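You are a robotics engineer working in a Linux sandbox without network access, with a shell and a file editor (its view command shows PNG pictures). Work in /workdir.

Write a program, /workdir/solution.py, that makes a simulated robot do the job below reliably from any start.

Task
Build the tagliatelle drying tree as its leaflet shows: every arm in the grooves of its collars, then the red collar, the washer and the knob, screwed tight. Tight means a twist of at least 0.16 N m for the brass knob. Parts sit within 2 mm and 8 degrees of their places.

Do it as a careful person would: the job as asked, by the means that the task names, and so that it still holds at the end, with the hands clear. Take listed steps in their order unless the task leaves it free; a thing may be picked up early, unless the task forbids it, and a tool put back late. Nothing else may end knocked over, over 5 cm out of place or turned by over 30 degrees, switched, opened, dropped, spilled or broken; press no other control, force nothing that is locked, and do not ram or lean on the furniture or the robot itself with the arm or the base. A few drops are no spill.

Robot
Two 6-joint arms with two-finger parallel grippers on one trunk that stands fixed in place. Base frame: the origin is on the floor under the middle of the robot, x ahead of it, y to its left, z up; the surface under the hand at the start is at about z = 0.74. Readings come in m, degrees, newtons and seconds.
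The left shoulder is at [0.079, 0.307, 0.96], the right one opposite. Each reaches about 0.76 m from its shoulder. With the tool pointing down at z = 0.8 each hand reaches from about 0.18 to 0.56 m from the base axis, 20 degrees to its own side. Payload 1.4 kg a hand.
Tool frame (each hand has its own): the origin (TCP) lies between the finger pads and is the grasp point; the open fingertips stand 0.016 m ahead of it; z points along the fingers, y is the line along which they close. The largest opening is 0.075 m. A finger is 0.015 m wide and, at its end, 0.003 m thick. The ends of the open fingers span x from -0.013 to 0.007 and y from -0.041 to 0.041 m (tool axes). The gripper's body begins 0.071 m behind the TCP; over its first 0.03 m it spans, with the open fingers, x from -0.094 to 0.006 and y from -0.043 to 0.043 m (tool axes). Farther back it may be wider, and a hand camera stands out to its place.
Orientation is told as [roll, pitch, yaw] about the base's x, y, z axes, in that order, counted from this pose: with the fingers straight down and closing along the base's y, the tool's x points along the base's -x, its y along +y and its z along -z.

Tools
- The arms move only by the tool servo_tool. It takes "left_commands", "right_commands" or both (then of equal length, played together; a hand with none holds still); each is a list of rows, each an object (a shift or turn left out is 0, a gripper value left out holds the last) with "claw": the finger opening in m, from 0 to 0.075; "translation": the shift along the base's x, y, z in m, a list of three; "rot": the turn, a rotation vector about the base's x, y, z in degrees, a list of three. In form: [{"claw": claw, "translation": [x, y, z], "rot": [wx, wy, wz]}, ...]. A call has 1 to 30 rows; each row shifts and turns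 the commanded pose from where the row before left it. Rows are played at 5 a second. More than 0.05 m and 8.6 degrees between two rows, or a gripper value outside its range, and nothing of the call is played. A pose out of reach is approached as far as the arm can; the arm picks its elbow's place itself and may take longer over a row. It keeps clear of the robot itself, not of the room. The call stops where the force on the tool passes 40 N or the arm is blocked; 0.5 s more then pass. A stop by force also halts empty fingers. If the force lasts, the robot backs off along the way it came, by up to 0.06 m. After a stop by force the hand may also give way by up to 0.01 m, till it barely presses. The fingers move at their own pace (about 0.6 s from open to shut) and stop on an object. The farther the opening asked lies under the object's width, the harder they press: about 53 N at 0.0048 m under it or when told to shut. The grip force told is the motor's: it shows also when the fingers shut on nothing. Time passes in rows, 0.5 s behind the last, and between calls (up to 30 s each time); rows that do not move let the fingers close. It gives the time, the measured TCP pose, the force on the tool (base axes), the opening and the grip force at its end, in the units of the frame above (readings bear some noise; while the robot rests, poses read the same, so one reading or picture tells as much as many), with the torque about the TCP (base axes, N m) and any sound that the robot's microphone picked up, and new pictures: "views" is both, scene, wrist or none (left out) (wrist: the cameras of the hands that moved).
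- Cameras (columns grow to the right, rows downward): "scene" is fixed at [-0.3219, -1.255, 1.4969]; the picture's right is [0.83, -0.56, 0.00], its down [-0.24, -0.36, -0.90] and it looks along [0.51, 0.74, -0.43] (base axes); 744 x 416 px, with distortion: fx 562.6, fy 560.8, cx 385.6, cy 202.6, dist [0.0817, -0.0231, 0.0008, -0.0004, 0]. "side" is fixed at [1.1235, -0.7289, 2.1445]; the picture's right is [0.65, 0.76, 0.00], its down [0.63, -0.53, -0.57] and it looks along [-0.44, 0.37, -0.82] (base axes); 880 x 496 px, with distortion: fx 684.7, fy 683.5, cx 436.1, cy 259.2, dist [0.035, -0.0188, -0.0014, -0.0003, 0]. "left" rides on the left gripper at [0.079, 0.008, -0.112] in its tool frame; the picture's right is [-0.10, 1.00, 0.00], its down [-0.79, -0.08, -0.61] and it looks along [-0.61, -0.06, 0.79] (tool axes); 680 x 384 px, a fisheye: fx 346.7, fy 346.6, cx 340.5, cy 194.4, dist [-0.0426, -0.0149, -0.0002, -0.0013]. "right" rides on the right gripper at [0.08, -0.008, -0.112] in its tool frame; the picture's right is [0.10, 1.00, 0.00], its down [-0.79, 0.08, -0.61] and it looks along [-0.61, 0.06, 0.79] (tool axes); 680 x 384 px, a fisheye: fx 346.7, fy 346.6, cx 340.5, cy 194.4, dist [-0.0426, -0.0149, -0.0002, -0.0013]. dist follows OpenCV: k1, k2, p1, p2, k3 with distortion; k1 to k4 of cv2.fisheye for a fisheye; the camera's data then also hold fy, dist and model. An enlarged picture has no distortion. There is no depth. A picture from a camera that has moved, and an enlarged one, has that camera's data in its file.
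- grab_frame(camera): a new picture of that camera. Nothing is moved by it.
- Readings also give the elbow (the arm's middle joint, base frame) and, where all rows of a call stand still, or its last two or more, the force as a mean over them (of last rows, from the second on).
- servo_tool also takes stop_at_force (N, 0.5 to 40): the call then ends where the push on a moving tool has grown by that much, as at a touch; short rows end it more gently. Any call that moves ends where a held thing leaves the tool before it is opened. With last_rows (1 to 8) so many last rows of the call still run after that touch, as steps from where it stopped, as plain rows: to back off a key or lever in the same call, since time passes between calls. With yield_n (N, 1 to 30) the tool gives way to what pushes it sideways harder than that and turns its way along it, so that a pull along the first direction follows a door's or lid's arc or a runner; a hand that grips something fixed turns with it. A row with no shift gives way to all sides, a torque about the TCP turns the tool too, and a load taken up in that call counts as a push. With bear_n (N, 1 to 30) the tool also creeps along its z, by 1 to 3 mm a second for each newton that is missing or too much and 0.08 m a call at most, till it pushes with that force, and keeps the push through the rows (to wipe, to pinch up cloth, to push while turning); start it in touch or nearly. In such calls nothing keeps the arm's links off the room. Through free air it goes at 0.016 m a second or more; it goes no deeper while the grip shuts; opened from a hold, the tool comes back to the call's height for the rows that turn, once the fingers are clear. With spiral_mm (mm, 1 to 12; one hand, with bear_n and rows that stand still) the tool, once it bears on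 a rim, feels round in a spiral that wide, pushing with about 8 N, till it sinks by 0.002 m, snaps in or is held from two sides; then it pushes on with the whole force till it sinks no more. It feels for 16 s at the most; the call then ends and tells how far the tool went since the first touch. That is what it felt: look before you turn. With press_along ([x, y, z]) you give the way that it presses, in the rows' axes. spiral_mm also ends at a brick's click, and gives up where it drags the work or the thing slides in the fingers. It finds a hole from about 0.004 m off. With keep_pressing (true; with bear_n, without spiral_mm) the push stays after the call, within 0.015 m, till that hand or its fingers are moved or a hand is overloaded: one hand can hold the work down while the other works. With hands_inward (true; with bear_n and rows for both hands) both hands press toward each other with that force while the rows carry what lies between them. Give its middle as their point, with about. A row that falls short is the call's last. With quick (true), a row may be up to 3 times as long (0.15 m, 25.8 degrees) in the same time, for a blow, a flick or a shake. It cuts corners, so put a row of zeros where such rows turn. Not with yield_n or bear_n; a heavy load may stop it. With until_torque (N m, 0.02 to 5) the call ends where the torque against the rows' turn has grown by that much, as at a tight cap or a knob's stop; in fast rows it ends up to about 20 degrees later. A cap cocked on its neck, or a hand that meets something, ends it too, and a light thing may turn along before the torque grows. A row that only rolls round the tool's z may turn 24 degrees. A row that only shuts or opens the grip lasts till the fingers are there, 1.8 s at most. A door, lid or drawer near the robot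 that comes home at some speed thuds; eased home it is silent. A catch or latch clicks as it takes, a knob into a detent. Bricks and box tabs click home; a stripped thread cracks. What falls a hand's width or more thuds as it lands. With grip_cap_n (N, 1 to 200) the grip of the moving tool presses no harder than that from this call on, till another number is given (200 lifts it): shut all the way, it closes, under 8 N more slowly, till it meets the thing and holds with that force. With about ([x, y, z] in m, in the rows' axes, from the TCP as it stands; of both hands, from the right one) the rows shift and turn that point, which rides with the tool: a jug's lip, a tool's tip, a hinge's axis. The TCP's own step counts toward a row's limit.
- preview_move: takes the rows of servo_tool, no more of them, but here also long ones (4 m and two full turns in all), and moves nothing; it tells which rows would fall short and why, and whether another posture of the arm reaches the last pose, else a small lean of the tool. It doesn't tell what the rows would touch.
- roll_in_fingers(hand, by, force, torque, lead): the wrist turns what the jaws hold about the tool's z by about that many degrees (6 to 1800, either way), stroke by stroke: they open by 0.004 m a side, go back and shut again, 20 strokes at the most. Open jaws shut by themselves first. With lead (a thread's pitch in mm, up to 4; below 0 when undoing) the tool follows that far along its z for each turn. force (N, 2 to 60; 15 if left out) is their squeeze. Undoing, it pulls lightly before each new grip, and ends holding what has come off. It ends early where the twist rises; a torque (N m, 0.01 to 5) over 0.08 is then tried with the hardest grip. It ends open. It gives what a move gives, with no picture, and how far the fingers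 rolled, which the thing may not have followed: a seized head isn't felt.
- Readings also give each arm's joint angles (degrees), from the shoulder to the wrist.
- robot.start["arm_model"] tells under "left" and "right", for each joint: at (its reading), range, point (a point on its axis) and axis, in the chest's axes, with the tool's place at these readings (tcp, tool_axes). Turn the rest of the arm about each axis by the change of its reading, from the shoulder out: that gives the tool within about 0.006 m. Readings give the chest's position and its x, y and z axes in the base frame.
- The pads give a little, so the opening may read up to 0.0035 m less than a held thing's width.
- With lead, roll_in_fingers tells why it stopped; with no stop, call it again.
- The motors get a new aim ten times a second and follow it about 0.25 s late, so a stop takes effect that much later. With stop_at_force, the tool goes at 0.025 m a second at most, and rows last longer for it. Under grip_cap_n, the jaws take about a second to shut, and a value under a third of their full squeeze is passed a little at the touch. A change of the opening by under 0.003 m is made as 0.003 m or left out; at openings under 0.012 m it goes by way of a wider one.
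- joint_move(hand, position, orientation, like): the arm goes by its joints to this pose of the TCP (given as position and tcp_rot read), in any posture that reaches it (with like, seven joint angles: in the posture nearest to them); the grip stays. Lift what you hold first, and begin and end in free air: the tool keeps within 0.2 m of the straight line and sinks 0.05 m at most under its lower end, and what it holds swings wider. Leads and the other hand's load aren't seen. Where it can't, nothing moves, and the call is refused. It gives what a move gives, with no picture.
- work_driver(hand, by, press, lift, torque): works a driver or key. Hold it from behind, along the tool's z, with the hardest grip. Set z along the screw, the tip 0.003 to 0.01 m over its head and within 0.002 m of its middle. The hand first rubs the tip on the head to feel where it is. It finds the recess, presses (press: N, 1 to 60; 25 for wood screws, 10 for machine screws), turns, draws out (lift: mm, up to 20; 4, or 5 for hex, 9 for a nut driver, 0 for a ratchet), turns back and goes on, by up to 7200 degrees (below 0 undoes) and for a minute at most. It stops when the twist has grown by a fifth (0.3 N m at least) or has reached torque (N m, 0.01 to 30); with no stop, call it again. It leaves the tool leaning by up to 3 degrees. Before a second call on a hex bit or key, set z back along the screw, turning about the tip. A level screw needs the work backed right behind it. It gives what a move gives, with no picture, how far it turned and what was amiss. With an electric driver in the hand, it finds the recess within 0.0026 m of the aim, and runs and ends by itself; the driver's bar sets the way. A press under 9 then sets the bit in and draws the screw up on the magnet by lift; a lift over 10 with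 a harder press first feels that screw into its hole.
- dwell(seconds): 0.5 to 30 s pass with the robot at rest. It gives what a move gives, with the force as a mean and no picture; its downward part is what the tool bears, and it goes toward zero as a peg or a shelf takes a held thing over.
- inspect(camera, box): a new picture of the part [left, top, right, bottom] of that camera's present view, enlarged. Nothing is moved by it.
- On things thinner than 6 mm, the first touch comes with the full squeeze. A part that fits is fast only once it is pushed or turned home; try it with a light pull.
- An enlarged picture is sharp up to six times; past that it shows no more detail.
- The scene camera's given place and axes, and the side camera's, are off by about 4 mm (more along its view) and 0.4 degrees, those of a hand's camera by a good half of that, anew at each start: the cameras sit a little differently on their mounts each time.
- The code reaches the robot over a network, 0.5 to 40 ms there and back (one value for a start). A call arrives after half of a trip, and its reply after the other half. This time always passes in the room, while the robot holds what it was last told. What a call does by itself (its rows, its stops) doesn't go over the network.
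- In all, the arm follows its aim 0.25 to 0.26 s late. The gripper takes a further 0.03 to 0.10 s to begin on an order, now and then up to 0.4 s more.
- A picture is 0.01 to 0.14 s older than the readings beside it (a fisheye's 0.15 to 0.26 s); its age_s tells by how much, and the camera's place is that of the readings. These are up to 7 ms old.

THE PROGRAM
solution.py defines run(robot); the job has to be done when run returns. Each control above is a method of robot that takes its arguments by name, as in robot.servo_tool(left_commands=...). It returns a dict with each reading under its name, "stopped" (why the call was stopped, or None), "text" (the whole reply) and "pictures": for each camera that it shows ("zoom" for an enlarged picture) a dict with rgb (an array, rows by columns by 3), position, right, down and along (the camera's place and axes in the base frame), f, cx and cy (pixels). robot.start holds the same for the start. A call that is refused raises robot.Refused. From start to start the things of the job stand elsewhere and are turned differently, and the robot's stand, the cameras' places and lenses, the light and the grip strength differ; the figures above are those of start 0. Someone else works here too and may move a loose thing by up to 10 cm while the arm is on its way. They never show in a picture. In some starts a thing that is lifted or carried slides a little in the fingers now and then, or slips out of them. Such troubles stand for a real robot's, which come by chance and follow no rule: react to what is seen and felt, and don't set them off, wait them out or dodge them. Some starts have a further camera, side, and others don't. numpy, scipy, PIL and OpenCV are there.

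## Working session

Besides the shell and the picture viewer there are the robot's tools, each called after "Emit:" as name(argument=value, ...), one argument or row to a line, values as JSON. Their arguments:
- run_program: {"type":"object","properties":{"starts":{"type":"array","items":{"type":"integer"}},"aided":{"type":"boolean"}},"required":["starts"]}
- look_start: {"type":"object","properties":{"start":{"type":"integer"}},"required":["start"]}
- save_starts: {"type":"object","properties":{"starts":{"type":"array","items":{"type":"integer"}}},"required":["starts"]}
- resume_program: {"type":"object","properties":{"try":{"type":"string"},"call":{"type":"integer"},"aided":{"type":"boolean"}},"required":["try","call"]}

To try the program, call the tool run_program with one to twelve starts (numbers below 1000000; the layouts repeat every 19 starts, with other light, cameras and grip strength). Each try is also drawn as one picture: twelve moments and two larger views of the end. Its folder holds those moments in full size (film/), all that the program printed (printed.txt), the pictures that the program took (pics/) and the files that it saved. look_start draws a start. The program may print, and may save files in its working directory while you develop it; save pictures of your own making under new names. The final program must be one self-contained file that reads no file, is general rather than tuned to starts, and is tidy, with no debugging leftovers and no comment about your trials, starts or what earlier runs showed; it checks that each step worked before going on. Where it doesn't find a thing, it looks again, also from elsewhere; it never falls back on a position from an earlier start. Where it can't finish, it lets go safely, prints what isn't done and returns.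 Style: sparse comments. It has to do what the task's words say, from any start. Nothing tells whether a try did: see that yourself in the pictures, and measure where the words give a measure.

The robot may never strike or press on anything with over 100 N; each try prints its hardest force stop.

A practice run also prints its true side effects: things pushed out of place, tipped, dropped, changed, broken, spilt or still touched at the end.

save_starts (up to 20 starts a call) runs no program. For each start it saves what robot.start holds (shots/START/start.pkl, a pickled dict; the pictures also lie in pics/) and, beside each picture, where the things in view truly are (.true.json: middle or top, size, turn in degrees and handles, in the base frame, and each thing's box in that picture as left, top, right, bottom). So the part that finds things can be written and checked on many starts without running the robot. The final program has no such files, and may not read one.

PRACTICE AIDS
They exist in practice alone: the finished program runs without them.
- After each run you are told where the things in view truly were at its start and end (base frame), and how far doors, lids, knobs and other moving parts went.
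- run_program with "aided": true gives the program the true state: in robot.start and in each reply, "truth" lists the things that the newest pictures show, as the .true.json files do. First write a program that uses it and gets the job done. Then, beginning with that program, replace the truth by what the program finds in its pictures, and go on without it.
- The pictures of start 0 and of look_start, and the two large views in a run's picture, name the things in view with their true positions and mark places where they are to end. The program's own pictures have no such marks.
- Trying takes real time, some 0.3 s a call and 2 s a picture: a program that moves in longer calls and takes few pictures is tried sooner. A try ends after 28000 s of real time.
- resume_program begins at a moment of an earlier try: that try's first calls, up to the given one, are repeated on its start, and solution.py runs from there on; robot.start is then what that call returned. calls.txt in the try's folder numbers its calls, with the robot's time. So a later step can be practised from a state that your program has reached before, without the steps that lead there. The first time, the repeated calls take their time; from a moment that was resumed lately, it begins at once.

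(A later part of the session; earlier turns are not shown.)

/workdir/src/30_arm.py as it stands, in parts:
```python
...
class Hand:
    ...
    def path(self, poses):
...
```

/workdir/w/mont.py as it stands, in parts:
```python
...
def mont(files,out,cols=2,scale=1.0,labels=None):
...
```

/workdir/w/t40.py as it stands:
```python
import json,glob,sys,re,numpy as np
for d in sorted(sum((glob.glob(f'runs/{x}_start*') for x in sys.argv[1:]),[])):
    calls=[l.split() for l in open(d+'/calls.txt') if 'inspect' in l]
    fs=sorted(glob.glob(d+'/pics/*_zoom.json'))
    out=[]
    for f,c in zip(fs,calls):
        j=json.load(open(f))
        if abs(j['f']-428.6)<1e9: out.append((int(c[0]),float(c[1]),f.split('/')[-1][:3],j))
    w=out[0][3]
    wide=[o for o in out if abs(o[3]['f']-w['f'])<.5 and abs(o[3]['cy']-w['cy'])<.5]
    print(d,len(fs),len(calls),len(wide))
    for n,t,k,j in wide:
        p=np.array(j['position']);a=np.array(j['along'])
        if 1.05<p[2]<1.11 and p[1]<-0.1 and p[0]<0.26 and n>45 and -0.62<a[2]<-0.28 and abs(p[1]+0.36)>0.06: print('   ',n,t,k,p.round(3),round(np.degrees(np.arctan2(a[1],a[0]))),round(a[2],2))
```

Emit:
run_program(
  starts=[232,233,234,235,236,237,238,239,240,241,242,243],
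  aided=false,
)

```text
start 232: the program ran to its end; ended at 1505 s after 778 calls; force stops 0; side effects: none; picture: runs/061_start232/film.png
truly, at the start (base frame, m): marble tree foot middle [0.512, -0.004, 0.876], turned -178.0 degrees; drying arm middle [0.552, 0.421, 0.761], turned 1.0 degrees; drying arm middle [0.554, 0.373, 0.761], turned 1.0 degrees; drying arm middle [0.555, 0.325, 0.761], turned 1.0 degrees; drying arm middle [0.556, 0.278, 0.761], turned 1.0 degrees; drying arm middle [0.557, 0.23, 0.761], turned 1.0 degrees; drying arm middle [0.558, 0.182, 0.761], turned 1.0 degrees; grooved collar middle [0.692, -0.23, 0.751], turned 116.0 degrees; grooved collar middle [0.69, -0.358, 0.751], turned -165.0 degrees; grooved collar middle [0.572, -0.209, 0.756], turned 179.0 degrees; grooved collar middle [0.501, -0.265, 0.756], turned -10.0 degrees; grooved collar middle [0.507, -0.333, 0.756], turned -55.0 degrees; red top collar middle [0.416, -0.211, 0.752], turned 129.0 degrees; wide washer middle [0.429, -0.272, 0.755], turned -85.0 degrees; brass knob middle [0.407, -0.326, 0.756], turned 93.0 degrees; collar tray middle [0.501, -0.265, 0.748], turned -85.0 degrees
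truly, at the end (base frame, m): marble tree foot middle [0.497, -0.014, 0.876], turned -179.0 degrees; drying arm middle [0.497, -0.014, 0.981], turned -30.0 degrees; drying arm middle [0.497, -0.015, 0.957], turned -57.0 degrees; drying arm middle [0.496, -0.014, 0.933], turned -90.0 degrees; drying arm middle [0.497, -0.014, 0.91], turned 59.0 degrees; drying arm middle [0.498, -0.014, 0.886], turned 29.0 degrees; drying arm middle [0.497, -0.014, 0.862], turned 1.0 degrees; grooved collar middle [0.497, -0.015, 0.898], turned -136.0 degrees; grooved collar middle [0.496, -0.014, 0.969], turned -43.0 degrees; grooved collar middle [0.497, -0.014, 0.874], turned -165.0 degrees; grooved collar middle [0.496, -0.014, 0.945], turned -73.0 degrees; grooved collar middle [0.497, -0.015, 0.922], turned -106.0 degrees; red top collar middle [0.496, -0.014, 0.99], turned 148.0 degrees; wide washer middle [0.496, -0.014, 0.998], turned -77.0 degrees; brass knob middle [0.497, -0.014, 1.01], turned -143.0 degrees; collar tray middle [0.501, -0.265, 0.748], turned -85.0 degrees
The tree is built; its knob took a twist of 0.34 N m.

start 233: the program ran to its end; ended at 1727 s after 860 calls; force stops 0; side effects: none; picture: runs/061_start233/film.png
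truly, at the start (base frame, m): marble tree foot middle [0.586, 0.01, 0.876], turned -64.0 degrees; drying arm middle [0.533, 0.423, 0.761], turned 1.0 degrees; drying arm middle [0.534, 0.375, 0.761], turned 1.0 degrees; drying arm middle [0.535, 0.327, 0.761], turned 1.0 degrees; drying arm middle [0.535, 0.279, 0.761], turned 1.0 degrees; drying arm middle [0.536, 0.231, 0.761], turned 1.0 degrees; drying arm middle [0.537, 0.183, 0.761], turned 1.0 degrees; grooved collar middle [0.687, -0.223, 0.751], turned -176.0 degrees; grooved collar middle [0.682, -0.315, 0.751], turned -136.0 degrees; grooved collar middle [0.515, -0.167, 0.756], turned -110.0 degrees; grooved collar middle [0.515, -0.235, 0.756], turned -15.0 degrees; grooved collar middle [0.432, -0.185, 0.756], turned -176.0 degrees; red top collar middle [0.587, -0.167, 0.752], turned -70.0 degrees; wide washer middle [0.443, -0.235, 0.755], turned -90.0 degrees; brass knob middle [0.423, -0.279, 0.756], turned 170.0 degrees; drying arm tray middle [0.535, 0.303, 0.748], turned -89.0 degrees
truly, at the end (base frame, m): marble tree foot middle [0.498, -0.021, 0.876], turned -65.0 degrees; drying arm middle [0.499, -0.021, 0.981], turned 85.0 degrees; drying arm middle [0.499, -0.021, 0.957], turned 53.0 degrees; drying arm middle [0.499, -0.022, 0.933], turned 22.0 degrees; drying arm middle [0.499, -0.021, 0.91], turned -8.0 degrees; drying arm middle [0.499, -0.022, 0.886], turned -37.0 degrees; drying arm middle [0.498, -0.022, 0.862], turned -66.0 degrees; grooved collar middle [0.499, -0.021, 0.969], turned -111.0 degrees; grooved collar middle [0.499, -0.021, 0.945], turned -143.0 degrees; grooved collar middle [0.498, -0.021, 0.874], turned -51.0 degrees; grooved collar middle [0.499, -0.022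, 0.922], turned 6.0 degrees; grooved collar middle [0.498, -0.021, 0.898], turned 158.0 degrees; red top collar middle [0.498, -0.022, 0.99], turned -95.0 degrees; wide washer middle [0.498, -0.022, 0.998], turned -84.0 degrees; brass knob middle [0.498, -0.021, 1.01], turned -69.0 degrees; drying arm tray middle [0.535, 0.303, 0.748], turned -89.0 degrees
The tree is built; its knob took a twist of 0.26 N m.

start 234: the program ran to its end; ended at 1587 s after 832 calls; force stops 0; side effects: none; picture: runs/061_start234/film.png
truly, at the start (base frame, m): marble tree foot middle [0.607, 0.057, 0.876], turned -101.0 degrees; drying arm middle [0.546, 0.461, 0.761], turned 3.0 degrees; drying arm middle [0.549, 0.413, 0.761], turned 3.0 degrees; drying arm middle [0.551, 0.366, 0.761], turned 3.0 degrees; drying arm middle [0.554, 0.318, 0.761], turned 3.0 degrees; drying arm middle [0.556, 0.27, 0.761], turned 3.0 degrees; drying arm middle [0.559, 0.222, 0.761], turned 3.0 degrees; grooved collar middle [0.683, -0.176, 0.751], turned 85.0 degrees; grooved collar middle [0.71, -0.264, 0.751], turned 12.0 degrees; grooved collar middle [0.452, -0.132, 0.756], turned 113.0 degrees; grooved collar middle [0.51, -0.202, 0.756], turned -14.0 degrees; grooved collar middle [0.511, -0.27, 0.756], turned -59.0 degrees; red top collar middle [0.581, -0.172, 0.752], turned 137.0 degrees; wide washer middle [0.438, -0.203, 0.755], turned -89.0 degrees; brass knob middle [0.439, -0.265, 0.756], turned -89.0 degrees; collar tray middle [0.51, -0.202, 0.748], turned -89.0 degrees
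truly, at the end (base frame, m): marble tree foot middle [0.473, 0.015, 0.876], turned -91.0 degrees; drying arm middle [0.473, 0.015, 0.981], turned 57.0 degrees; drying arm middle [0.473, 0.015, 0.957], turned 26.0 degrees; drying arm middle [0.474, 0.015, 0.933], turned -3.0 degrees; drying arm middle [0.474, 0.014, 0.886], turned -61.0 degrees; drying arm middle [0.474, 0.015, 0.91], turned -32.0 degrees; drying arm middle [0.474, 0.015, 0.862], turned -91.0 degrees; grooved collar middle [0.473, 0.015, 0.969], turned 41.0 degrees; grooved collar middle [0.474, 0.015, 0.945], turned 12.0 degrees; grooved collar middle [0.474, 0.014, 0.874], turned 104.0 degrees; grooved collar middle [0.473, 0.015, 0.898], turned -46.0 degrees; grooved collar middle [0.474, 0.015, 0.921], turned -18.0 degrees; red top collar middle [0.473, 0.015, 0.99], turned 56.0 degrees; wide washer middle [0.473, 0.014, 0.998], turned -87.0 degrees; brass knob middle [0.473, 0.015, 1.01], turned 33.0 degrees; drying arm tray middle [0.552, 0.342, 0.748], turned -87.0 degrees
The tree is built; its knob took a twist of 0.29 N m.

start 235: the program ran to its end; ended at 1655 s after 822 calls; force stops 0; side effects: none; picture: runs/061_start235/film.png
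truly, at the start (base frame, m): marble tree foot middle [0.505, -0.078, 0.876], turned -95.0 degrees; drying arm middle [0.44, 0.32, 0.761], turned 0.0 degrees; drying arm middle [0.44, 0.272, 0.761], turned 0.0 degrees; drying arm middle [0.44, 0.224, 0.761], turned 0.0 degrees; drying arm middle [0.44, 0.176, 0.761], turned 0.0 degrees; drying arm middle [0.44, 0.128, 0.761], turned 0.0 degrees; drying arm middle [0.44, 0.08, 0.761], turned 0.0 degrees; grooved collar middle [0.419, -0.489, 0.751], turned 134.0 degrees; grooved collar middle [0.584, -0.439, 0.751], turned -112.0 degrees; grooved collar middle [0.396, -0.246, 0.756], turned -105.0 degrees; grooved collar middle [0.329, -0.386, 0.756], turned 132.0 degrees; grooved collar middle [0.408, -0.382, 0.756], turned -55.0 degrees; red top collar middle [0.468, -0.24, 0.752], turned -65.0 degrees; wide washer middle [0.33, -0.321, 0.755], turned -85.0 degrees; brass knob middle [0.309, -0.244, 0.756], turned 126.0 degrees; collar tray middle [0.402, -0.314, 0.748], turned -85.0 degrees
truly, at the end (base frame, m): marble tree foot middle [0.505, -0.078, 0.876], turned -95.0 degrees; drying arm middle [0.505, -0.079, 0.981], turned 51.0 degrees; drying arm middle [0.506, -0.079, 0.957], turned 21.0 degrees; drying arm middle [0.506, -0.079, 0.933], turned -7.0 degrees; drying arm middle [0.506, -0.079, 0.909], turned -35.0 degrees; drying arm middle [0.505, -0.079, 0.862], turned -95.0 degrees; drying arm middle [0.506, -0.079, 0.886], turned -65.0 degrees; grooved collar middle [0.505, -0.078, 0.945], turned -173.0 degrees; grooved collar middle [0.505, -0.079, 0.969], turned -144.0 degrees; grooved collar middle [0.505, -0.078, 0.898], turned -50.0 degrees; grooved collar middle [0.506, -0.078, 0.874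], turned 100.0 degrees; grooved collar middle [0.505, -0.079, 0.921], turned -21.0 degrees; red top collar middle [0.505, -0.079, 0.99], turned -131.0 degrees; wide washer middle [0.505, -0.079, 0.998], turned -39.0 degrees; brass knob middle [0.505, -0.078, 1.01], turned -72.0 degrees; collar tray middle [0.402, -0.314, 0.748], turned -85.0 degrees
The tree is built; its knob took a twist of 0.42 N m.

start 236: the program ran to its end; ended at 1583 s after 799 calls; force stops 0; side effects: none; picture: runs/061_start236/film.png
truly, at the start (base frame, m): marble tree foot middle [0.469, -0.033, 0.876], turned -112.0 degrees; drying arm middle [0.484, 0.375, 0.761], turned 1.0 degrees; drying arm middle [0.484, 0.327, 0.761], turned 1.0 degrees; drying arm middle [0.485, 0.279, 0.761], turned 1.0 degrees; drying arm middle [0.486, 0.231, 0.761], turned 1.0 degrees; drying arm middle [0.486, 0.183, 0.761], turned 1.0 degrees; drying arm middle [0.487, 0.135, 0.761], turned 1.0 degrees; grooved collar middle [0.656, -0.273, 0.751], turned -84.0 degrees; grooved collar middle [0.628, -0.444, 0.751], turned -74.0 degrees; grooved collar middle [0.412, -0.207, 0.756], turned -97.0 degrees; grooved collar middle [0.465, -0.285, 0.756], turned -15.0 degrees; grooved collar middle [0.465, -0.353, 0.756], turned -60.0 degrees; red top collar middle [0.537, -0.217, 0.752], turned -70.0 degrees; wide washer middle [0.393, -0.285, 0.755], turned -90.0 degrees; brass knob middle [0.393, -0.347, 0.756], turned -90.0 degrees; drying arm tray middle [0.485, 0.255, 0.748], turned -89.0 degrees
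truly, at the end (base frame, m): marble tree foot middle [0.469, -0.033, 0.876], turned -112.0 degrees; drying arm middle [0.47, -0.033, 0.981], turned 33.0 degrees; drying arm middle [0.47, -0.033, 0.957], turned 5.0 degrees; drying arm middle [0.47, -0.033, 0.934], turned -25.0 degrees; drying arm middle [0.47, -0.033, 0.886], turned -83.0 degrees; drying arm middle [0.47, -0.033, 0.91], turned -54.0 degrees; drying arm middle [0.47, -0.033, 0.862], turned -113.0 degrees; grooved collar middle [0.47, -0.033, 0.946], turned -10.0 degrees; grooved collar middle [0.47, -0.033, 0.969], turned 19.0 degrees; grooved collar middle [0.47, -0.033, 0.874], turned -97.0 degrees; grooved collar middle [0.469, -0.033, 0.922], turned -39.0 degrees; grooved collar middle [0.47, -0.033, 0.898], turned -67.0 degrees; red top collar middle [0.469, -0.033, 0.99], turned -147.0 degrees; wide washer middle [0.469, -0.034, 0.998], turned -79.0 degrees; brass knob middle [0.469, -0.033, 1.01], turned -35.0 degrees; collar tray middle [0.465, -0.286, 0.748], turned -90.0 degrees
The tree is built; its knob took a twist of 0.25 N m.

start 237: the program ran to its end; ended at 1634 s after 838 calls; force stops 0; side effects: none; picture: runs/061_start237/film.png
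truly, at the start (base frame, m): marble tree foot middle [0.494, -0.072, 0.876], turned 15.0 degrees; drying arm middle [0.54, 0.32, 0.761], turned 0.0 degrees; drying arm middle [0.54, 0.272, 0.761], turned 0.0 degrees; drying arm middle [0.54, 0.224, 0.761], turned 0.0 degrees; drying arm middle [0.54, 0.176, 0.761], turned 0.0 degrees; drying arm middle [0.54, 0.128, 0.761], turned 0.0 degrees; drying arm middle [0.54, 0.08, 0.761], turned 0.0 degrees; grooved collar middle [0.69, -0.343, 0.751], turned 91.0 degrees; grooved collar middle [0.696, -0.479, 0.751], turned -143.0 degrees; grooved collar middle [0.514, -0.263, 0.756], turned -110.0 degrees; grooved collar middle [0.514, -0.331, 0.756], turned -15.0 degrees; grooved collar middle [0.515, -0.399, 0.756], turned -60.0 degrees; red top collar middle [0.603, -0.298, 0.752], turned 151.0 degrees; wide washer middle [0.442, -0.332, 0.755], turned -90.0 degrees; brass knob middle [0.413, -0.273, 0.756], turned 25.0 degrees; collar tray middle [0.514, -0.331, 0.748], turned -90.0 degrees
truly, at the end (base frame, m): marble tree foot middle [0.494, -0.072, 0.876], turned 15.0 degrees; drying arm middle [0.494, -0.072, 0.981], turned -10.0 degrees; drying arm middle [0.494, -0.072, 0.957], turned -42.0 degrees; drying arm middle [0.494, -0.072, 0.933], turned -75.0 degrees; drying arm middle [0.494, -0.072, 0.909], turned 74.0 degrees; drying arm middle [0.494, -0.072, 0.886], turned 44.0 degrees; drying arm middle [0.494, -0.072, 0.862], turned 14.0 degrees; grooved collar middle [0.494, -0.072, 0.945], turned 122.0 degrees; grooved collar middle [0.494, -0.072, 0.969], turned -26.0 degrees; grooved collar middle [0.494, -0.072, 0.874], turned -151.0 degrees; grooved collar middle [0.494, -0.072, 0.898], turned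 59.0 degrees; grooved collar middle [0.494, -0.072, 0.921], turned -90.0 degrees; red top collar middle [0.494, -0.072, 0.99], turned 170.0 degrees; wide washer middle [0.494, -0.073, 0.998], turned -55.0 degrees; brass knob middle [0.494, -0.072, 1.01], turned 140.0 degrees; collar tray middle [0.514, -0.33, 0.748], turned -90.0 degrees
The tree is built; its knob took a twist of 0.28 N m.

start 238: the program ran to its end; ended at 1609 s after 840 calls; force stops 0; side effects: none; picture: runs/061_start238/film.png
truly, at the start (base frame, m): marble tree foot middle [0.48, -0.012, 0.876], turned -96.0 degrees; drying arm middle [0.469, 0.373, 0.761], turned -1.0 degrees; drying arm middle [0.468, 0.325, 0.761], turned -1.0 degrees; drying arm middle [0.467, 0.277, 0.761], turned -1.0 degrees; drying arm middle [0.466, 0.229, 0.761], turned -1.0 degrees; drying arm middle [0.465, 0.181, 0.761], turned -1.0 degrees; drying arm middle [0.464, 0.133, 0.761], turned -1.0 degrees; grooved collar middle [0.618, -0.327, 0.751], turned -9.0 degrees; grooved collar middle [0.526, -0.366, 0.756], turned -42.0 degrees; grooved collar middle [0.459, -0.228, 0.756], turned -112.0 degrees; grooved collar middle [0.457, -0.295, 0.756], turned -17.0 degrees; grooved collar middle [0.454, -0.363, 0.756], turned -62.0 degrees; red top collar middle [0.535, -0.214, 0.752], turned 45.0 degrees; wide washer middle [0.385, -0.293, 0.755], turned -92.0 degrees; brass knob middle [0.388, -0.234, 0.756], turned 97.0 degrees; drying arm tray middle [0.467, 0.253, 0.748], turned -91.0 degrees
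truly, at the end (base frame, m): marble tree foot middle [0.481, -0.012, 0.876], turned -96.0 degrees; drying arm middle [0.481, -0.012, 0.981], turned 51.0 degrees; drying arm middle [0.481, -0.012, 0.957], turned 21.0 degrees; drying arm middle [0.481, -0.012, 0.933], turned -8.0 degrees; drying arm middle [0.481, -0.012, 0.91], turned -37.0 degrees; drying arm middle [0.482, -0.012, 0.886], turned -65.0 degrees; drying arm middle [0.481, -0.012, 0.862], turned -95.0 degrees; grooved collar middle [0.481, -0.012, 0.921], turned -23.0 degrees; grooved collar middle [0.481, -0.012, 0.969], turned 35.0 degrees; grooved collar middle [0.481, -0.011, 0.874], turned -80.0 degrees; grooved collar middle [0.481, -0.012, 0.898], turned -51.0 degrees; grooved collar middle [0.481, -0.012, 0.945], turned 6.0 degrees; red top collar middle [0.481, -0.012, 0.99], turned 50.0 degrees; wide washer middle [0.481, -0.012, 0.998], turned -67.0 degrees; brass knob middle [0.481, -0.012, 1.01], turned -172.0 degrees; collar tray middle [0.457, -0.295, 0.748], turned -92.0 degrees
The tree is built; its knob took a twist of 0.32 N m.

start 239: the program ran to its end; ended at 1737 s after 887 calls; force stops 0; side effects: none; picture: runs/061_start239/film.png
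truly, at the start (base frame, m): marble tree foot middle [0.601, -0.052, 0.876], turned -81.0 degrees; drying arm middle [0.551, 0.372, 0.761], turned 0.0 degrees; drying arm middle [0.551, 0.324, 0.761], turned 0.0 degrees; drying arm middle [0.551, 0.276, 0.761], turned 0.0 degrees; drying arm middle [0.552, 0.228, 0.761], turned 0.0 degrees; drying arm middle [0.552, 0.18, 0.761], turned 0.0 degrees; drying arm middle [0.552, 0.132, 0.761], turned 0.0 degrees; grooved collar middle [0.544, -0.435, 0.751], turned -166.0 degrees; grooved collar middle [0.677, -0.397, 0.751], turned 38.0 degrees; grooved collar middle [0.408, -0.201, 0.756], turned 136.0 degrees; grooved collar middle [0.501, -0.28, 0.756], turned -15.0 degrees; grooved collar middle [0.501, -0.348, 0.756], turned -60.0 degrees; red top collar middle [0.573, -0.212, 0.752], turned -70.0 degrees; wide washer middle [0.429, -0.28, 0.755], turned -90.0 degrees; brass knob middle [0.418, -0.372, 0.756], turned 151.0 degrees; collar tray middle [0.501, -0.28, 0.748], turned -90.0 degrees
truly, at the end (base frame, m): marble tree foot middle [0.522, -0.056, 0.876], turned -86.0 degrees; drying arm middle [0.522, -0.056, 0.957], turned 35.0 degrees; drying arm middle [0.522, -0.056, 0.981], turned 65.0 degrees; drying arm middle [0.522, -0.056, 0.933], turned 3.0 degrees; drying arm middle [0.522, -0.057, 0.909], turned -27.0 degrees; drying arm middle [0.522, -0.057, 0.886], turned -57.0 degrees; drying arm middle [0.522, -0.057, 0.862], turned -87.0 degrees; grooved collar middle [0.521, -0.056, 0.945], turned -161.0 degrees; grooved collar middle [0.522, -0.056, 0.969], turned 49.0 degrees; grooved collar middle [0.522, -0.056, 0.874], turned 109.0 degrees; grooved collar middle [0.521, -0.056, 0.898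], turned -42.0 degrees; grooved collar middle [0.521, -0.057, 0.921], turned -12.0 degrees; red top collar middle [0.522, -0.057, 0.99], turned -115.0 degrees; wide washer middle [0.521, -0.057, 0.998], turned -66.0 degrees; brass knob middle [0.522, -0.056, 1.01], turned -88.0 degrees; collar tray middle [0.501, -0.281, 0.748], turned -90.0 degrees
The tree is built; its knob took a twist of 0.36 N m.

start 240: the program ran to its end; ended at 1706 s after 835 calls; force stops 0; side effects: none; picture: runs/061_start240/film.png
truly, at the start (base frame, m): marble tree foot middle [0.489, -0.09, 0.876], turned -152.0 degrees; drying arm middle [0.54, 0.32, 0.761], turned 0.0 degrees; drying arm middle [0.54, 0.272, 0.761], turned 0.0 degrees; drying arm middle [0.54, 0.224, 0.761], turned 0.0 degrees; drying arm middle [0.54, 0.176, 0.761], turned 0.0 degrees; drying arm middle [0.54, 0.128, 0.761], turned 0.0 degrees; drying arm middle [0.54, 0.08, 0.761], turned 0.0 degrees; grooved collar middle [0.631, -0.471, 0.751], turned 55.0 degrees; grooved collar middle [0.699, -0.413, 0.751], turned -98.0 degrees; grooved collar middle [0.515, -0.267, 0.756], turned -110.0 degrees; grooved collar middle [0.51, -0.415, 0.756], turned 138.0 degrees; grooved collar middle [0.429, -0.276, 0.756], turned -8.0 degrees; red top collar middle [0.587, -0.267, 0.752], turned -70.0 degrees; wide washer middle [0.443, -0.335, 0.755], turned -90.0 degrees; brass knob middle [0.413, -0.4, 0.756], turned -90.0 degrees; collar tray middle [0.515, -0.335, 0.748], turned -90.0 degrees
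truly, at the end (base frame, m): marble tree foot middle [0.489, -0.09, 0.876], turned -152.0 degrees; drying arm middle [0.489, -0.09, 0.957], turned -28.0 degrees; drying arm middle [0.489, -0.09, 0.933], turned -61.0 degrees; drying arm middle [0.489, -0.09, 0.909], turned -93.0 degrees; drying arm middle [0.489, -0.09, 0.886], turned 58.0 degrees; drying arm middle [0.489, -0.09, 0.981], turned 3.0 degrees; drying arm middle [0.489, -0.09, 0.862], turned 28.0 degrees; grooved collar middle [0.489, -0.09, 0.945], turned 136.0 degrees; grooved collar middle [0.489, -0.09, 0.969], turned -12.0 degrees; grooved collar middle [0.489, -0.09, 0.874], turned -138.0 degrees; grooved collar middle [0.489, -0.09, 0.921], turned 103.0 degrees; grooved collar middle [0.489, -0.09, 0.898], turned 73.0 degrees; red top collar middle [0.489, -0.09, 0.99], turned -177.0 degrees; wide washer middle [0.489, -0.091, 0.998], turned -56.0 degrees; brass knob middle [0.489, -0.09, 1.01], turned 42.0 degrees; collar tray middle [0.515, -0.335, 0.748], turned -90.0 degrees
The tree is built; its knob took a twist of 0.39 N m.

start 241: the program ran to its end; ended at 1622 s after 814 calls; force stops 0; side effects: none; picture: runs/061_start241/film.png
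truly, at the start (base frame, m): marble tree foot middle [0.55, -0.03, 0.876], turned -87.0 degrees; drying arm middle [0.537, 0.369, 0.761], turned 2.0 degrees; drying arm middle [0.538, 0.321, 0.761], turned 2.0 degrees; drying arm middle [0.539, 0.273, 0.761], turned 2.0 degrees; drying arm middle [0.541, 0.225, 0.761], turned 2.0 degrees; drying arm middle [0.542, 0.177, 0.761], turned 2.0 degrees; drying arm middle [0.544, 0.129, 0.761], turned 2.0 degrees; grooved collar middle [0.692, -0.384, 0.751], turned 103.0 degrees; grooved collar middle [0.704, -0.286, 0.751], turned -16.0 degrees; grooved collar middle [0.423, -0.202, 0.756], turned -35.0 degrees; grooved collar middle [0.5, -0.223, 0.756], turned -58.0 degrees; grooved collar middle [0.504, -0.327, 0.756], turned -113.0 degrees; red top collar middle [0.609, -0.205, 0.752], turned 40.0 degrees; wide washer middle [0.443, -0.285, 0.755], turned -90.0 degrees; brass knob middle [0.383, -0.272, 0.753], turned -23.0 degrees; collar tray middle [0.515, -0.285, 0.748], turned -90.0 degrees
truly, at the end (base frame, m): marble tree foot middle [0.518, -0.049, 0.876], turned -89.0 degrees; drying arm middle [0.518, -0.049, 0.981], turned 61.0 degrees; drying arm middle [0.518, -0.049, 0.957], turned 30.0 degrees; drying arm middle [0.518, -0.049, 0.933], turned -1.0 degrees; drying arm middle [0.518, -0.049, 0.91], turned -32.0 degrees; drying arm middle [0.518, -0.05, 0.886], turned -60.0 degrees; drying arm middle [0.518, -0.049, 0.862], turned -89.0 degrees; grooved collar middle [0.518, -0.049, 0.945], turned -167.0 degrees; grooved collar middle [0.518, -0.049, 0.922], turned -16.0 degrees; grooved collar middle [0.518, -0.049, 0.898], turned -45.0 degrees; grooved collar middle [0.518, -0.05, 0.874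], turned -75.0 degrees; grooved collar middle [0.518, -0.049, 0.969], turned -135.0 degrees; red top collar middle [0.518, -0.05, 0.99], turned 61.0 degrees; wide washer middle [0.518, -0.049, 0.998], turned -72.0 degrees; brass knob middle [0.518, -0.049, 1.01], turned 11.0 degrees; collar tray middle [0.516, -0.285, 0.748], turned -90.0 degrees
The tree is built; its knob took a twist of 0.43 N m.

start 242: the program ran to its end; ended at 1553 s after 763 calls; force stops 0; side effects: none; picture: runs/061_start242/film.png
truly, at the start (base frame, m): marble tree foot middle [0.515, 0.04, 0.876], turned -95.0 degrees; drying arm middle [0.49, 0.42, 0.761], turned 0.0 degrees; drying arm middle [0.49, 0.372, 0.761], turned 0.0 degrees; drying arm middle [0.49, 0.324, 0.761], turned 0.0 degrees; drying arm middle [0.49, 0.276, 0.761], turned 0.0 degrees; drying arm middle [0.49, 0.228, 0.761], turned 0.0 degrees; drying arm middle [0.49, 0.18, 0.761], turned 0.0 degrees; grooved collar middle [0.531, -0.386, 0.751], turned -46.0 degrees; grooved collar middle [0.62, -0.273, 0.751], turned 114.0 degrees; grooved collar middle [0.449, -0.152, 0.756], turned 149.0 degrees; grooved collar middle [0.465, -0.235, 0.756], turned -15.0 degrees; grooved collar middle [0.412, -0.31, 0.756], turned 77.0 degrees; red top collar middle [0.556, -0.164, 0.752], turned -130.0 degrees; wide washer middle [0.393, -0.235, 0.755], turned -90.0 degrees; brass knob middle [0.333, -0.231, 0.754], turned 97.0 degrees; drying arm tray middle [0.49, 0.3, 0.748], turned -90.0 degrees
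truly, at the end (base frame, m): marble tree foot middle [0.478, 0.012, 0.876], turned -96.0 degrees; drying arm middle [0.478, 0.012, 0.981], turned 55.0 degrees; drying arm middle [0.478, 0.012, 0.958], turned 24.0 degrees; drying arm middle [0.479, 0.012, 0.934], turned -7.0 degrees; drying arm middle [0.479, 0.012, 0.91], turned -37.0 degrees; drying arm middle [0.478, 0.011, 0.886], turned -67.0 degrees; drying arm middle [0.478, 0.012, 0.862], turned -96.0 degrees; grooved collar middle [0.478, 0.012, 0.97], turned 39.0 degrees; grooved collar middle [0.478, 0.012, 0.946], turned -172.0 degrees; grooved collar middle [0.478, 0.012, 0.874], turned 99.0 degrees; grooved collar middle [0.477, 0.012, 0.898], turned -51.0 degrees; grooved collar middle [0.478, 0.012, 0.922], turned 157.0 degrees; red top collar middle [0.478, 0.011, 0.99], turned -125.0 degrees; wide washer middle [0.478, 0.012, 0.998], turned -71.0 degrees; brass knob middle [0.478, 0.012, 1.01], turned 172.0 degrees; drying arm tray middle [0.49, 0.3, 0.748], turned -90.0 degrees
The tree is built; its knob took a twist of 0.27 N m.

start 243: the program ran to its end; ended at 1706 s after 869 calls; force stops 0; side effects: none; picture: runs/061_start243/film.png
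truly, at the start (base frame, m): marble tree foot middle [0.556, 0.082, 0.876], turned -177.0 degrees; drying arm middle [0.464, 0.469, 0.761], turned 0.0 degrees; drying arm middle [0.464, 0.421, 0.761], turned 0.0 degrees; drying arm middle [0.464, 0.373, 0.761], turned 0.0 degrees; drying arm middle [0.464, 0.325, 0.761], turned 0.0 degrees; drying arm middle [0.464, 0.277, 0.761], turned 0.0 degrees; drying arm middle [0.464, 0.229, 0.761], turned 0.0 degrees; grooved collar middle [0.659, -0.209, 0.751], turned 108.0 degrees; grooved collar middle [0.531, -0.211, 0.756], turned 166.0 degrees; grooved collar middle [0.449, -0.14, 0.756], turned -112.0 degrees; grooved collar middle [0.447, -0.208, 0.756], turned -17.0 degrees; grooved collar middle [0.444, -0.276, 0.756], turned -62.0 degrees; red top collar middle [0.521, -0.143, 0.752], turned -72.0 degrees; wide washer middle [0.375, -0.205, 0.755], turned -92.0 degrees; brass knob middle [0.342, -0.252, 0.756], turned 76.0 degrees; drying arm tray middle [0.464, 0.349, 0.748], turned -90.0 degrees
truly, at the end (base frame, m): marble tree foot middle [0.48, 0.019, 0.876], turned -177.0 degrees; drying arm middle [0.479, 0.019, 0.981], turned -26.0 degrees; drying arm middle [0.48, 0.019, 0.957], turned -54.0 degrees; drying arm middle [0.479, 0.019, 0.933], turned -86.0 degrees; drying arm middle [0.48, 0.019, 0.91], turned 63.0 degrees; drying arm middle [0.479, 0.019, 0.886], turned 33.0 degrees; drying arm middle [0.48, 0.019, 0.862], turned 2.0 degrees; grooved collar middle [0.479, 0.019, 0.969], turned 140.0 degrees; grooved collar middle [0.479, 0.019, 0.921], turned -101.0 degrees; grooved collar middle [0.48, 0.019, 0.874], turned -163.0 degrees; grooved collar middle [0.48, 0.019, 0.898], turned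 47.0 degrees; grooved collar middle [0.479, 0.019, 0.945], turned -70.0 degrees; red top collar middle [0.48, 0.019, 0.99], turned -26.0 degrees; wide washer middle [0.479, 0.019, 0.998], turned -80.0 degrees; brass knob middle [0.48, 0.019, 1.01], turned -145.0 degrees; drying arm tray middle [0.464, 0.349, 0.748], turned -90.0 degrees
The tree is built; its knob took a twist of 0.33 N m.
```

```bash
cd /workdir && md5sum solution.py w/final_4.py runs/061_start232/solution.py && python3 w/t40.py 061; cat runs/061_start*/printed.txt
```

```text
8e411bc0588c0035cb52e57dc1284828  solution.py
8e411bc0588c0035cb52e57dc1284828  w/final_4.py
8e411bc0588c0035cb52e57dc1284828  runs/061_start232/solution.py
runs/061_start232 205 205 44
    52 99.3 065 [ 0.218 -0.208  1.075] 38 -0.46
runs/061_start233 237 237 46
    54 107.4 068 [ 0.214 -0.205  1.077] 39 -0.37
    328 684.1 372 [ 0.211 -0.207  1.078] 38 -0.35
runs/061_start234 213 213 43
    56 114.2 071 [ 0.21  -0.195  1.076] 43 -0.43
runs/061_start235 204 204 43
    98 211.6 120 [ 0.208 -0.24   1.079] 31 -0.46
runs/061_start236 212 212 41
    161 358.5 193 [ 0.19  -0.224  1.084] 39 -0.37
runs/061_start237 208 208 41
runs/061_start238 243 243 40
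runs/061_start239 240 240 46
    54 106.1 067 [ 0.225 -0.221  1.077] 34 -0.42
    358 737.5 402 [ 0.227 -0.223  1.077] 34 -0.42
    575 1211.4 628 [ 0.223 -0.223  1.08 ] 34 -0.4
runs/061_start240 220 220 51
    141 289.8 170 [ 0.186 -0.246  1.08 ] 29 -0.46
    237 516.9 276 [ 0.186 -0.245  1.081] 29 -0.46
    311 681.2 355 [ 0.187 -0.246  1.081] 29 -0.46
    380 832.9 428 [ 0.186 -0.246  1.08 ] 29 -0.46
    454 989.9 505 [ 0.187 -0.245  1.081] 29 -0.46
runs/061_start241 220 220 41
    53 102.3 067 [ 0.224 -0.213  1.077] 33 -0.41
runs/061_start242 220 220 41
    53 104.4 067 [ 0.209 -0.196  1.075] 40 -0.47
runs/061_start243 221 221 46
    54 104.7 068 [ 0.219 -0.197  1.077] 43 -0.49
    427 893.7 477 [ 0.222 -0.198  1.077] 43 -0.48
The tree is built; its knob took a twist of 0.34 N m.
The tree is built; its knob took a twist of 0.26 N m.
The tree is built; its knob took a twist of 0.29 N m.
The tree is built; its knob took a twist of 0.42 N m.
The tree is built; its knob took a twist of 0.25 N m.
The tree is built; its knob took a twist of 0.28 N m.
The tree is built; its knob took a twist of 0.32 N m.
The tree is built; its knob took a twist of 0.36 N m.
The tree is built; its knob took a twist of 0.39 N m.
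The tree is built; its knob took a twist of 0.43 N m.
The tree is built; its knob took a twist of 0.27 N m.
The tree is built; its knob took a twist of 0.33 N m.
```

View /workdir/runs/061_start235/film.png

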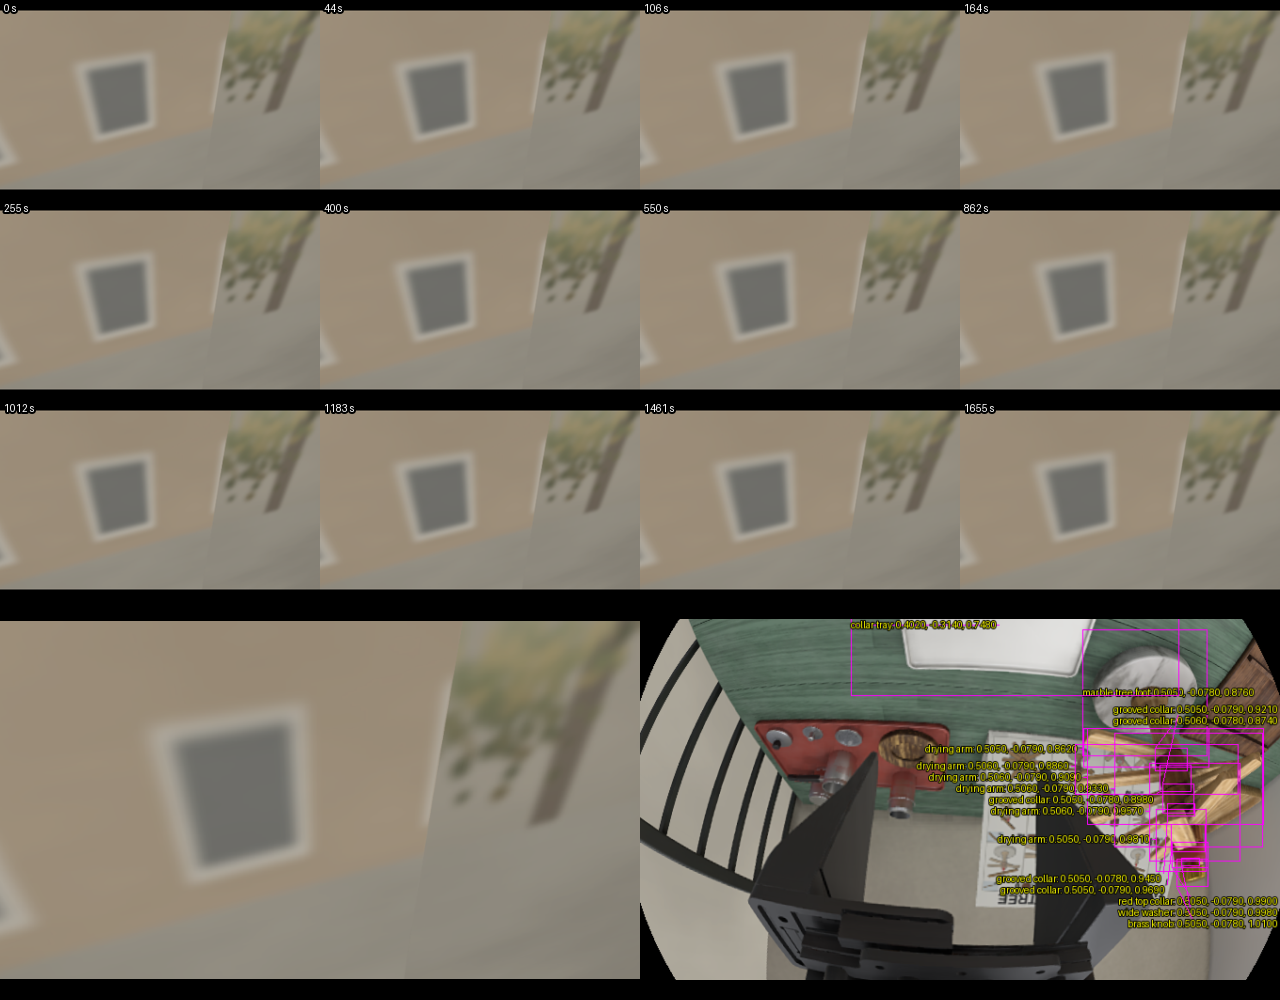

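```bash
cd /workdir && md5sum solution.py w/final_4.py && python3 -m py_compile solution.py && echo compiled && python3 w/t40.py 061 && cat w/mont.py && ls runs/061_start233 && cat runs/061_start233/printed.txt | head -40
```

```text
8e411bc0588c0035cb52e57dc1284828  solution.py
8e411bc0588c0035cb52e57dc1284828  w/final_4.py
compiled
runs/061_start232 205 205 44
    52 99.3 065 [ 0.218 -0.208  1.075] 38 -0.46
runs/061_start233 237 237 46
    54 107.4 068 [ 0.214 -0.205  1.077] 39 -0.37
    328 684.1 372 [ 0.211 -0.207  1.078] 38 -0.35
runs/061_start234 213 213 43
    56 114.2 071 [ 0.21  -0.195  1.076] 43 -0.43
runs/061_start235 204 204 43
    98 211.6 120 [ 0.208 -0.24   1.079] 31 -0.46
runs/061_start236 212 212 41
    161 358.5 193 [ 0.19  -0.224  1.084] 39 -0.37
runs/061_start237 208 208 41
runs/061_start238 243 243 40
runs/061_start239 240 240 46
    54 106.1 067 [ 0.225 -0.221  1.077] 34 -0.42
    358 737.5 402 [ 0.227 -0.223  1.077] 34 -0.42
    575 1211.4 628 [ 0.223 -0.223  1.08 ] 34 -0.4
runs/061_start240 220 220 51
    141 289.8 170 [ 0.186 -0.246  1.08 ] 29 -0.46
    237 516.9 276 [ 0.186 -0.245  1.081] 29 -0.46
    311 681.2 355 [ 0.187 -0.246  1.081] 29 -0.46
    380 832.9 428 [ 0.186 -0.246  1.08 ] 29 -0.46
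    454 989.9 505 [ 0.187 -0.245  1.081] 29 -0.46
runs/061_start241 220 220 41
    53 102.3 067 [ 0.224 -0.213  1.077] 33 -0.41
runs/061_start242 220 220 41
    53 104.4 067 [ 0.209 -0.196  1.075] 40 -0.47
runs/061_start243 221 221 46
    54 104.7 068 [ 0.219 -0.197  1.077] 43 -0.49
    427 893.7 477 [ 0.222 -0.198  1.077] 43 -0.48
import sys,cv2,numpy as np
def mont(files,out,cols=2,scale=1.0,labels=None):
    ims=[]
    for i,f in enumerate(files):
        im=cv2.imread(f) if isinstance(f,str) else f.copy()
        if im is None: im=np.zeros((100,100,3),np.uint8)
        im=cv2.resize(im,None,fx=scale,fy=scale,interpolation=cv2.INTER_AREA if scale<1 else cv2.INTER_CUBIC)
        lab=labels[i] if labels else (f[-32:] if isinstance(f,str) else str(i))
        cv2.putText(im,lab,(4,14),0,0.45,(0,0,0),3);cv2.putText(im,lab,(4,14),0,0.45,(0,255,255),1)
        ims.append(im)
    h=max(i.shape[0] for i in ims);w=max(i.shape[1] for i in ims)
    rows=(len(ims)+cols-1)//cols
    M=np.zeros((rows*h,cols*w,3),np.uint8)
    for k,im in enumerate(ims):
        M[k//cols*h:k//cols*h+im.shape[0],k%cols*w:k%cols*w+im.shape[1]]=im
    cv2.imwrite(out,M)
if __name__=='__main__':
    mont(sys.argv[4:],sys.argv[1],int(sys.argv[2]),float(sys.argv[3]))
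calls.txt
film
film.png
pics
printed.txt
solution.py
The tree is built; its knob took a twist of 0.26 N m.
```

```bash
cd /workdir && for p in "233 328" "235 98" "236 161" "239 358" "239 575" "240 141" "243 427"; do set -- $p; echo "== $1 call $2"; awk -v c=$2 '{n=$1+0; if (n>=c-14 && n<=c+1) print substr($0,1,210)}' runs/061_start$1/calls.txt; done
```

```text
== 233 call 328
314 643.9 s servo_tool
315 652.5 s servo_tool
316 652.5 s inspect
317 659.7 s servo_tool
318 665.3 s servo_tool
319 665.3 s inspect
320 672.9 s servo_tool
321 672.9 s inspect
322 674.4 s servo_tool
323 675.1 s servo_tool
324 676.0 s servo_tool
325 677.0 s servo_tool
326 678.7 s servo_tool
327 684.1 s servo_tool
328 684.1 s inspect
329 690.7 s servo_tool
== 235 call 98
84 171.1 s servo_tool
85 180.2 s servo_tool
86 180.2 s inspect
87 186.3 s servo_tool
88 189.2 s servo_tool
89 189.2 s inspect
90 202.2 s servo_tool
91 202.2 s inspect
92 203.6 s servo_tool
93 204.3 s servo_tool
94 205.2 s servo_tool
95 206.2 s servo_tool
96 207.9 s servo_tool
97 211.6 s servo_tool
98 211.6 s inspect
99 215.8 s servo_tool
== 236 call 161
147 316.8 s servo_tool
148 327.6 s servo_tool
149 327.6 s inspect
150 334.3 s servo_tool
151 337.4 s servo_tool
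152 337.4 s inspect
153 348.2 s servo_tool
154 348.2 s inspect
155 349.5 s servo_tool
156 350.2 s servo_tool
157 351.1 s servo_tool
158 352.1 s servo_tool
159 353.8 s servo_tool
160 358.5 s servo_tool
161 358.5 s inspect
162 363.3 s servo_tool
== 239 call 358
344 710.2 s servo_tool
345 712.1 s servo_tool
346 712.9 s servo_tool
347 713.8 s servo_tool
348 714.9 s servo_tool
349 716.4 s servo_tool
350 721.3 s servo_tool
351 722.0 s servo_tool
352 722.9 s servo_tool
353 723.6 s servo_tool
354 725.4 s servo_tool
355 730.5 s servo_tool
356 734.1 s servo_tool
357 737.5 s servo_tool
358 737.5 s inspect
359 741.4 s servo_tool
== 239 call 575
561 1182.4 s servo_tool
562 1185.5 s servo_tool
563 1185.5 s inspect
564 1191.9 s servo_tool
565 1191.9 s inspect
566 1197.7 s servo_tool
567 1197.7 s inspect
568 1198.7 s servo_tool
569 1199.4 s servo_tool
570 1200.3 s servo_tool
571 1201.2 s servo_tool
572 1203.0 s servo_tool
573 1210.1 s servo_tool
574 1211.4 s servo_tool
575 1211.4 s inspect
576 1216.0 s servo_tool
== 240 call 141
127 255.3 s inspect
128 258.8 s servo_tool
129 259.7 s servo_tool
130 260.6 s servo_tool
131 262.1 s servo_tool
132 265.7 s servo_tool
133 265.7 s inspect
134 271.4 s servo_tool
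135 276.7 s servo_tool
136 276.8 s inspect
137 280.5 s servo_tool
138 281.2 s servo_tool
139 286.5 s servo_tool
140 289.8 s servo_tool
141 289.8 s inspect
142 293.7 s servo_tool
== 243 call 427
413 865.6 s inspect
414 869.2 s servo_tool
415 869.9 s servo_tool
416 870.9 s servo_tool
417 872.0 s servo_tool
418 873.5 s servo_tool
419 878.4 s servo_tool
420 879.1 s servo_tool
421 880.1 s servo_tool
422 880.8 s servo_tool
423 882.5 s servo_tool
424 887.4 s servo_tool
425 890.0 s servo_tool
426 893.7 s servo_tool
427 893.7 s inspect
428 897.5 s servo_tool
```

```bash
cd /workdir && python3 - <<'E'
import sys,glob,os
sys.path.insert(0,'w')
from mont import mont
import cv2
def z(s,n,k):
    fs=sorted(glob.glob(f'runs/061_start{s}/pics/*_zoom.png'))
    fs=[f for f in fs if int(os.path.basename(f).split('_')[0])<=n]
    return fs[-k:]
files=[];labs=[]
for s,n in [(233,372),(235,120),(236,193)]:
    for f in z(s,n,4):
        im=cv2.imread(f); h,w=im.shape[:2]
        files.append(cv2.resize(im,(460,int(460*h/w)),interpolation=cv2.INTER_AREA)); labs.append(f'{s} '+os.path.basename(f))
mont(files,'w/m1.png',4,1.0,labs)
files=[];labs=[]
for s,n in [(239,402),(239,628),(240,170),(243,477)]:
    for f in z(s,n,4):
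        im=cv2.imread(f); h,w=im.shape[:2]
        files.append(cv2.resize(im,(460,int(460*h/w)),interpolation=cv2.INTER_AREA)); labs.append(f'{s} '+os.path.basename(f))
mont(files,'w/m2.png',4,1.0,labs)
E
for s in 232 233 234 235 236 237 238 239 240 241 242 243; do echo -n "$s: "; cat runs/061_start$s/printed.txt; done
```

```text
232: The tree is built; its knob took a twist of 0.34 N m.
233: The tree is built; its knob took a twist of 0.26 N m.
234: The tree is built; its knob took a twist of 0.29 N m.
235: The tree is built; its knob took a twist of 0.42 N m.
236: The tree is built; its knob took a twist of 0.25 N m.
237: The tree is built; its knob took a twist of 0.28 N m.
238: The tree is built; its knob took a twist of 0.32 N m.
239: The tree is built; its knob took a twist of 0.36 N m.
240: The tree is built; its knob took a twist of 0.39 N m.
241: The tree is built; its knob took a twist of 0.43 N m.
242: The tree is built; its knob took a twist of 0.27 N m.
243: The tree is built; its knob took a twist of 0.33 N m.
```

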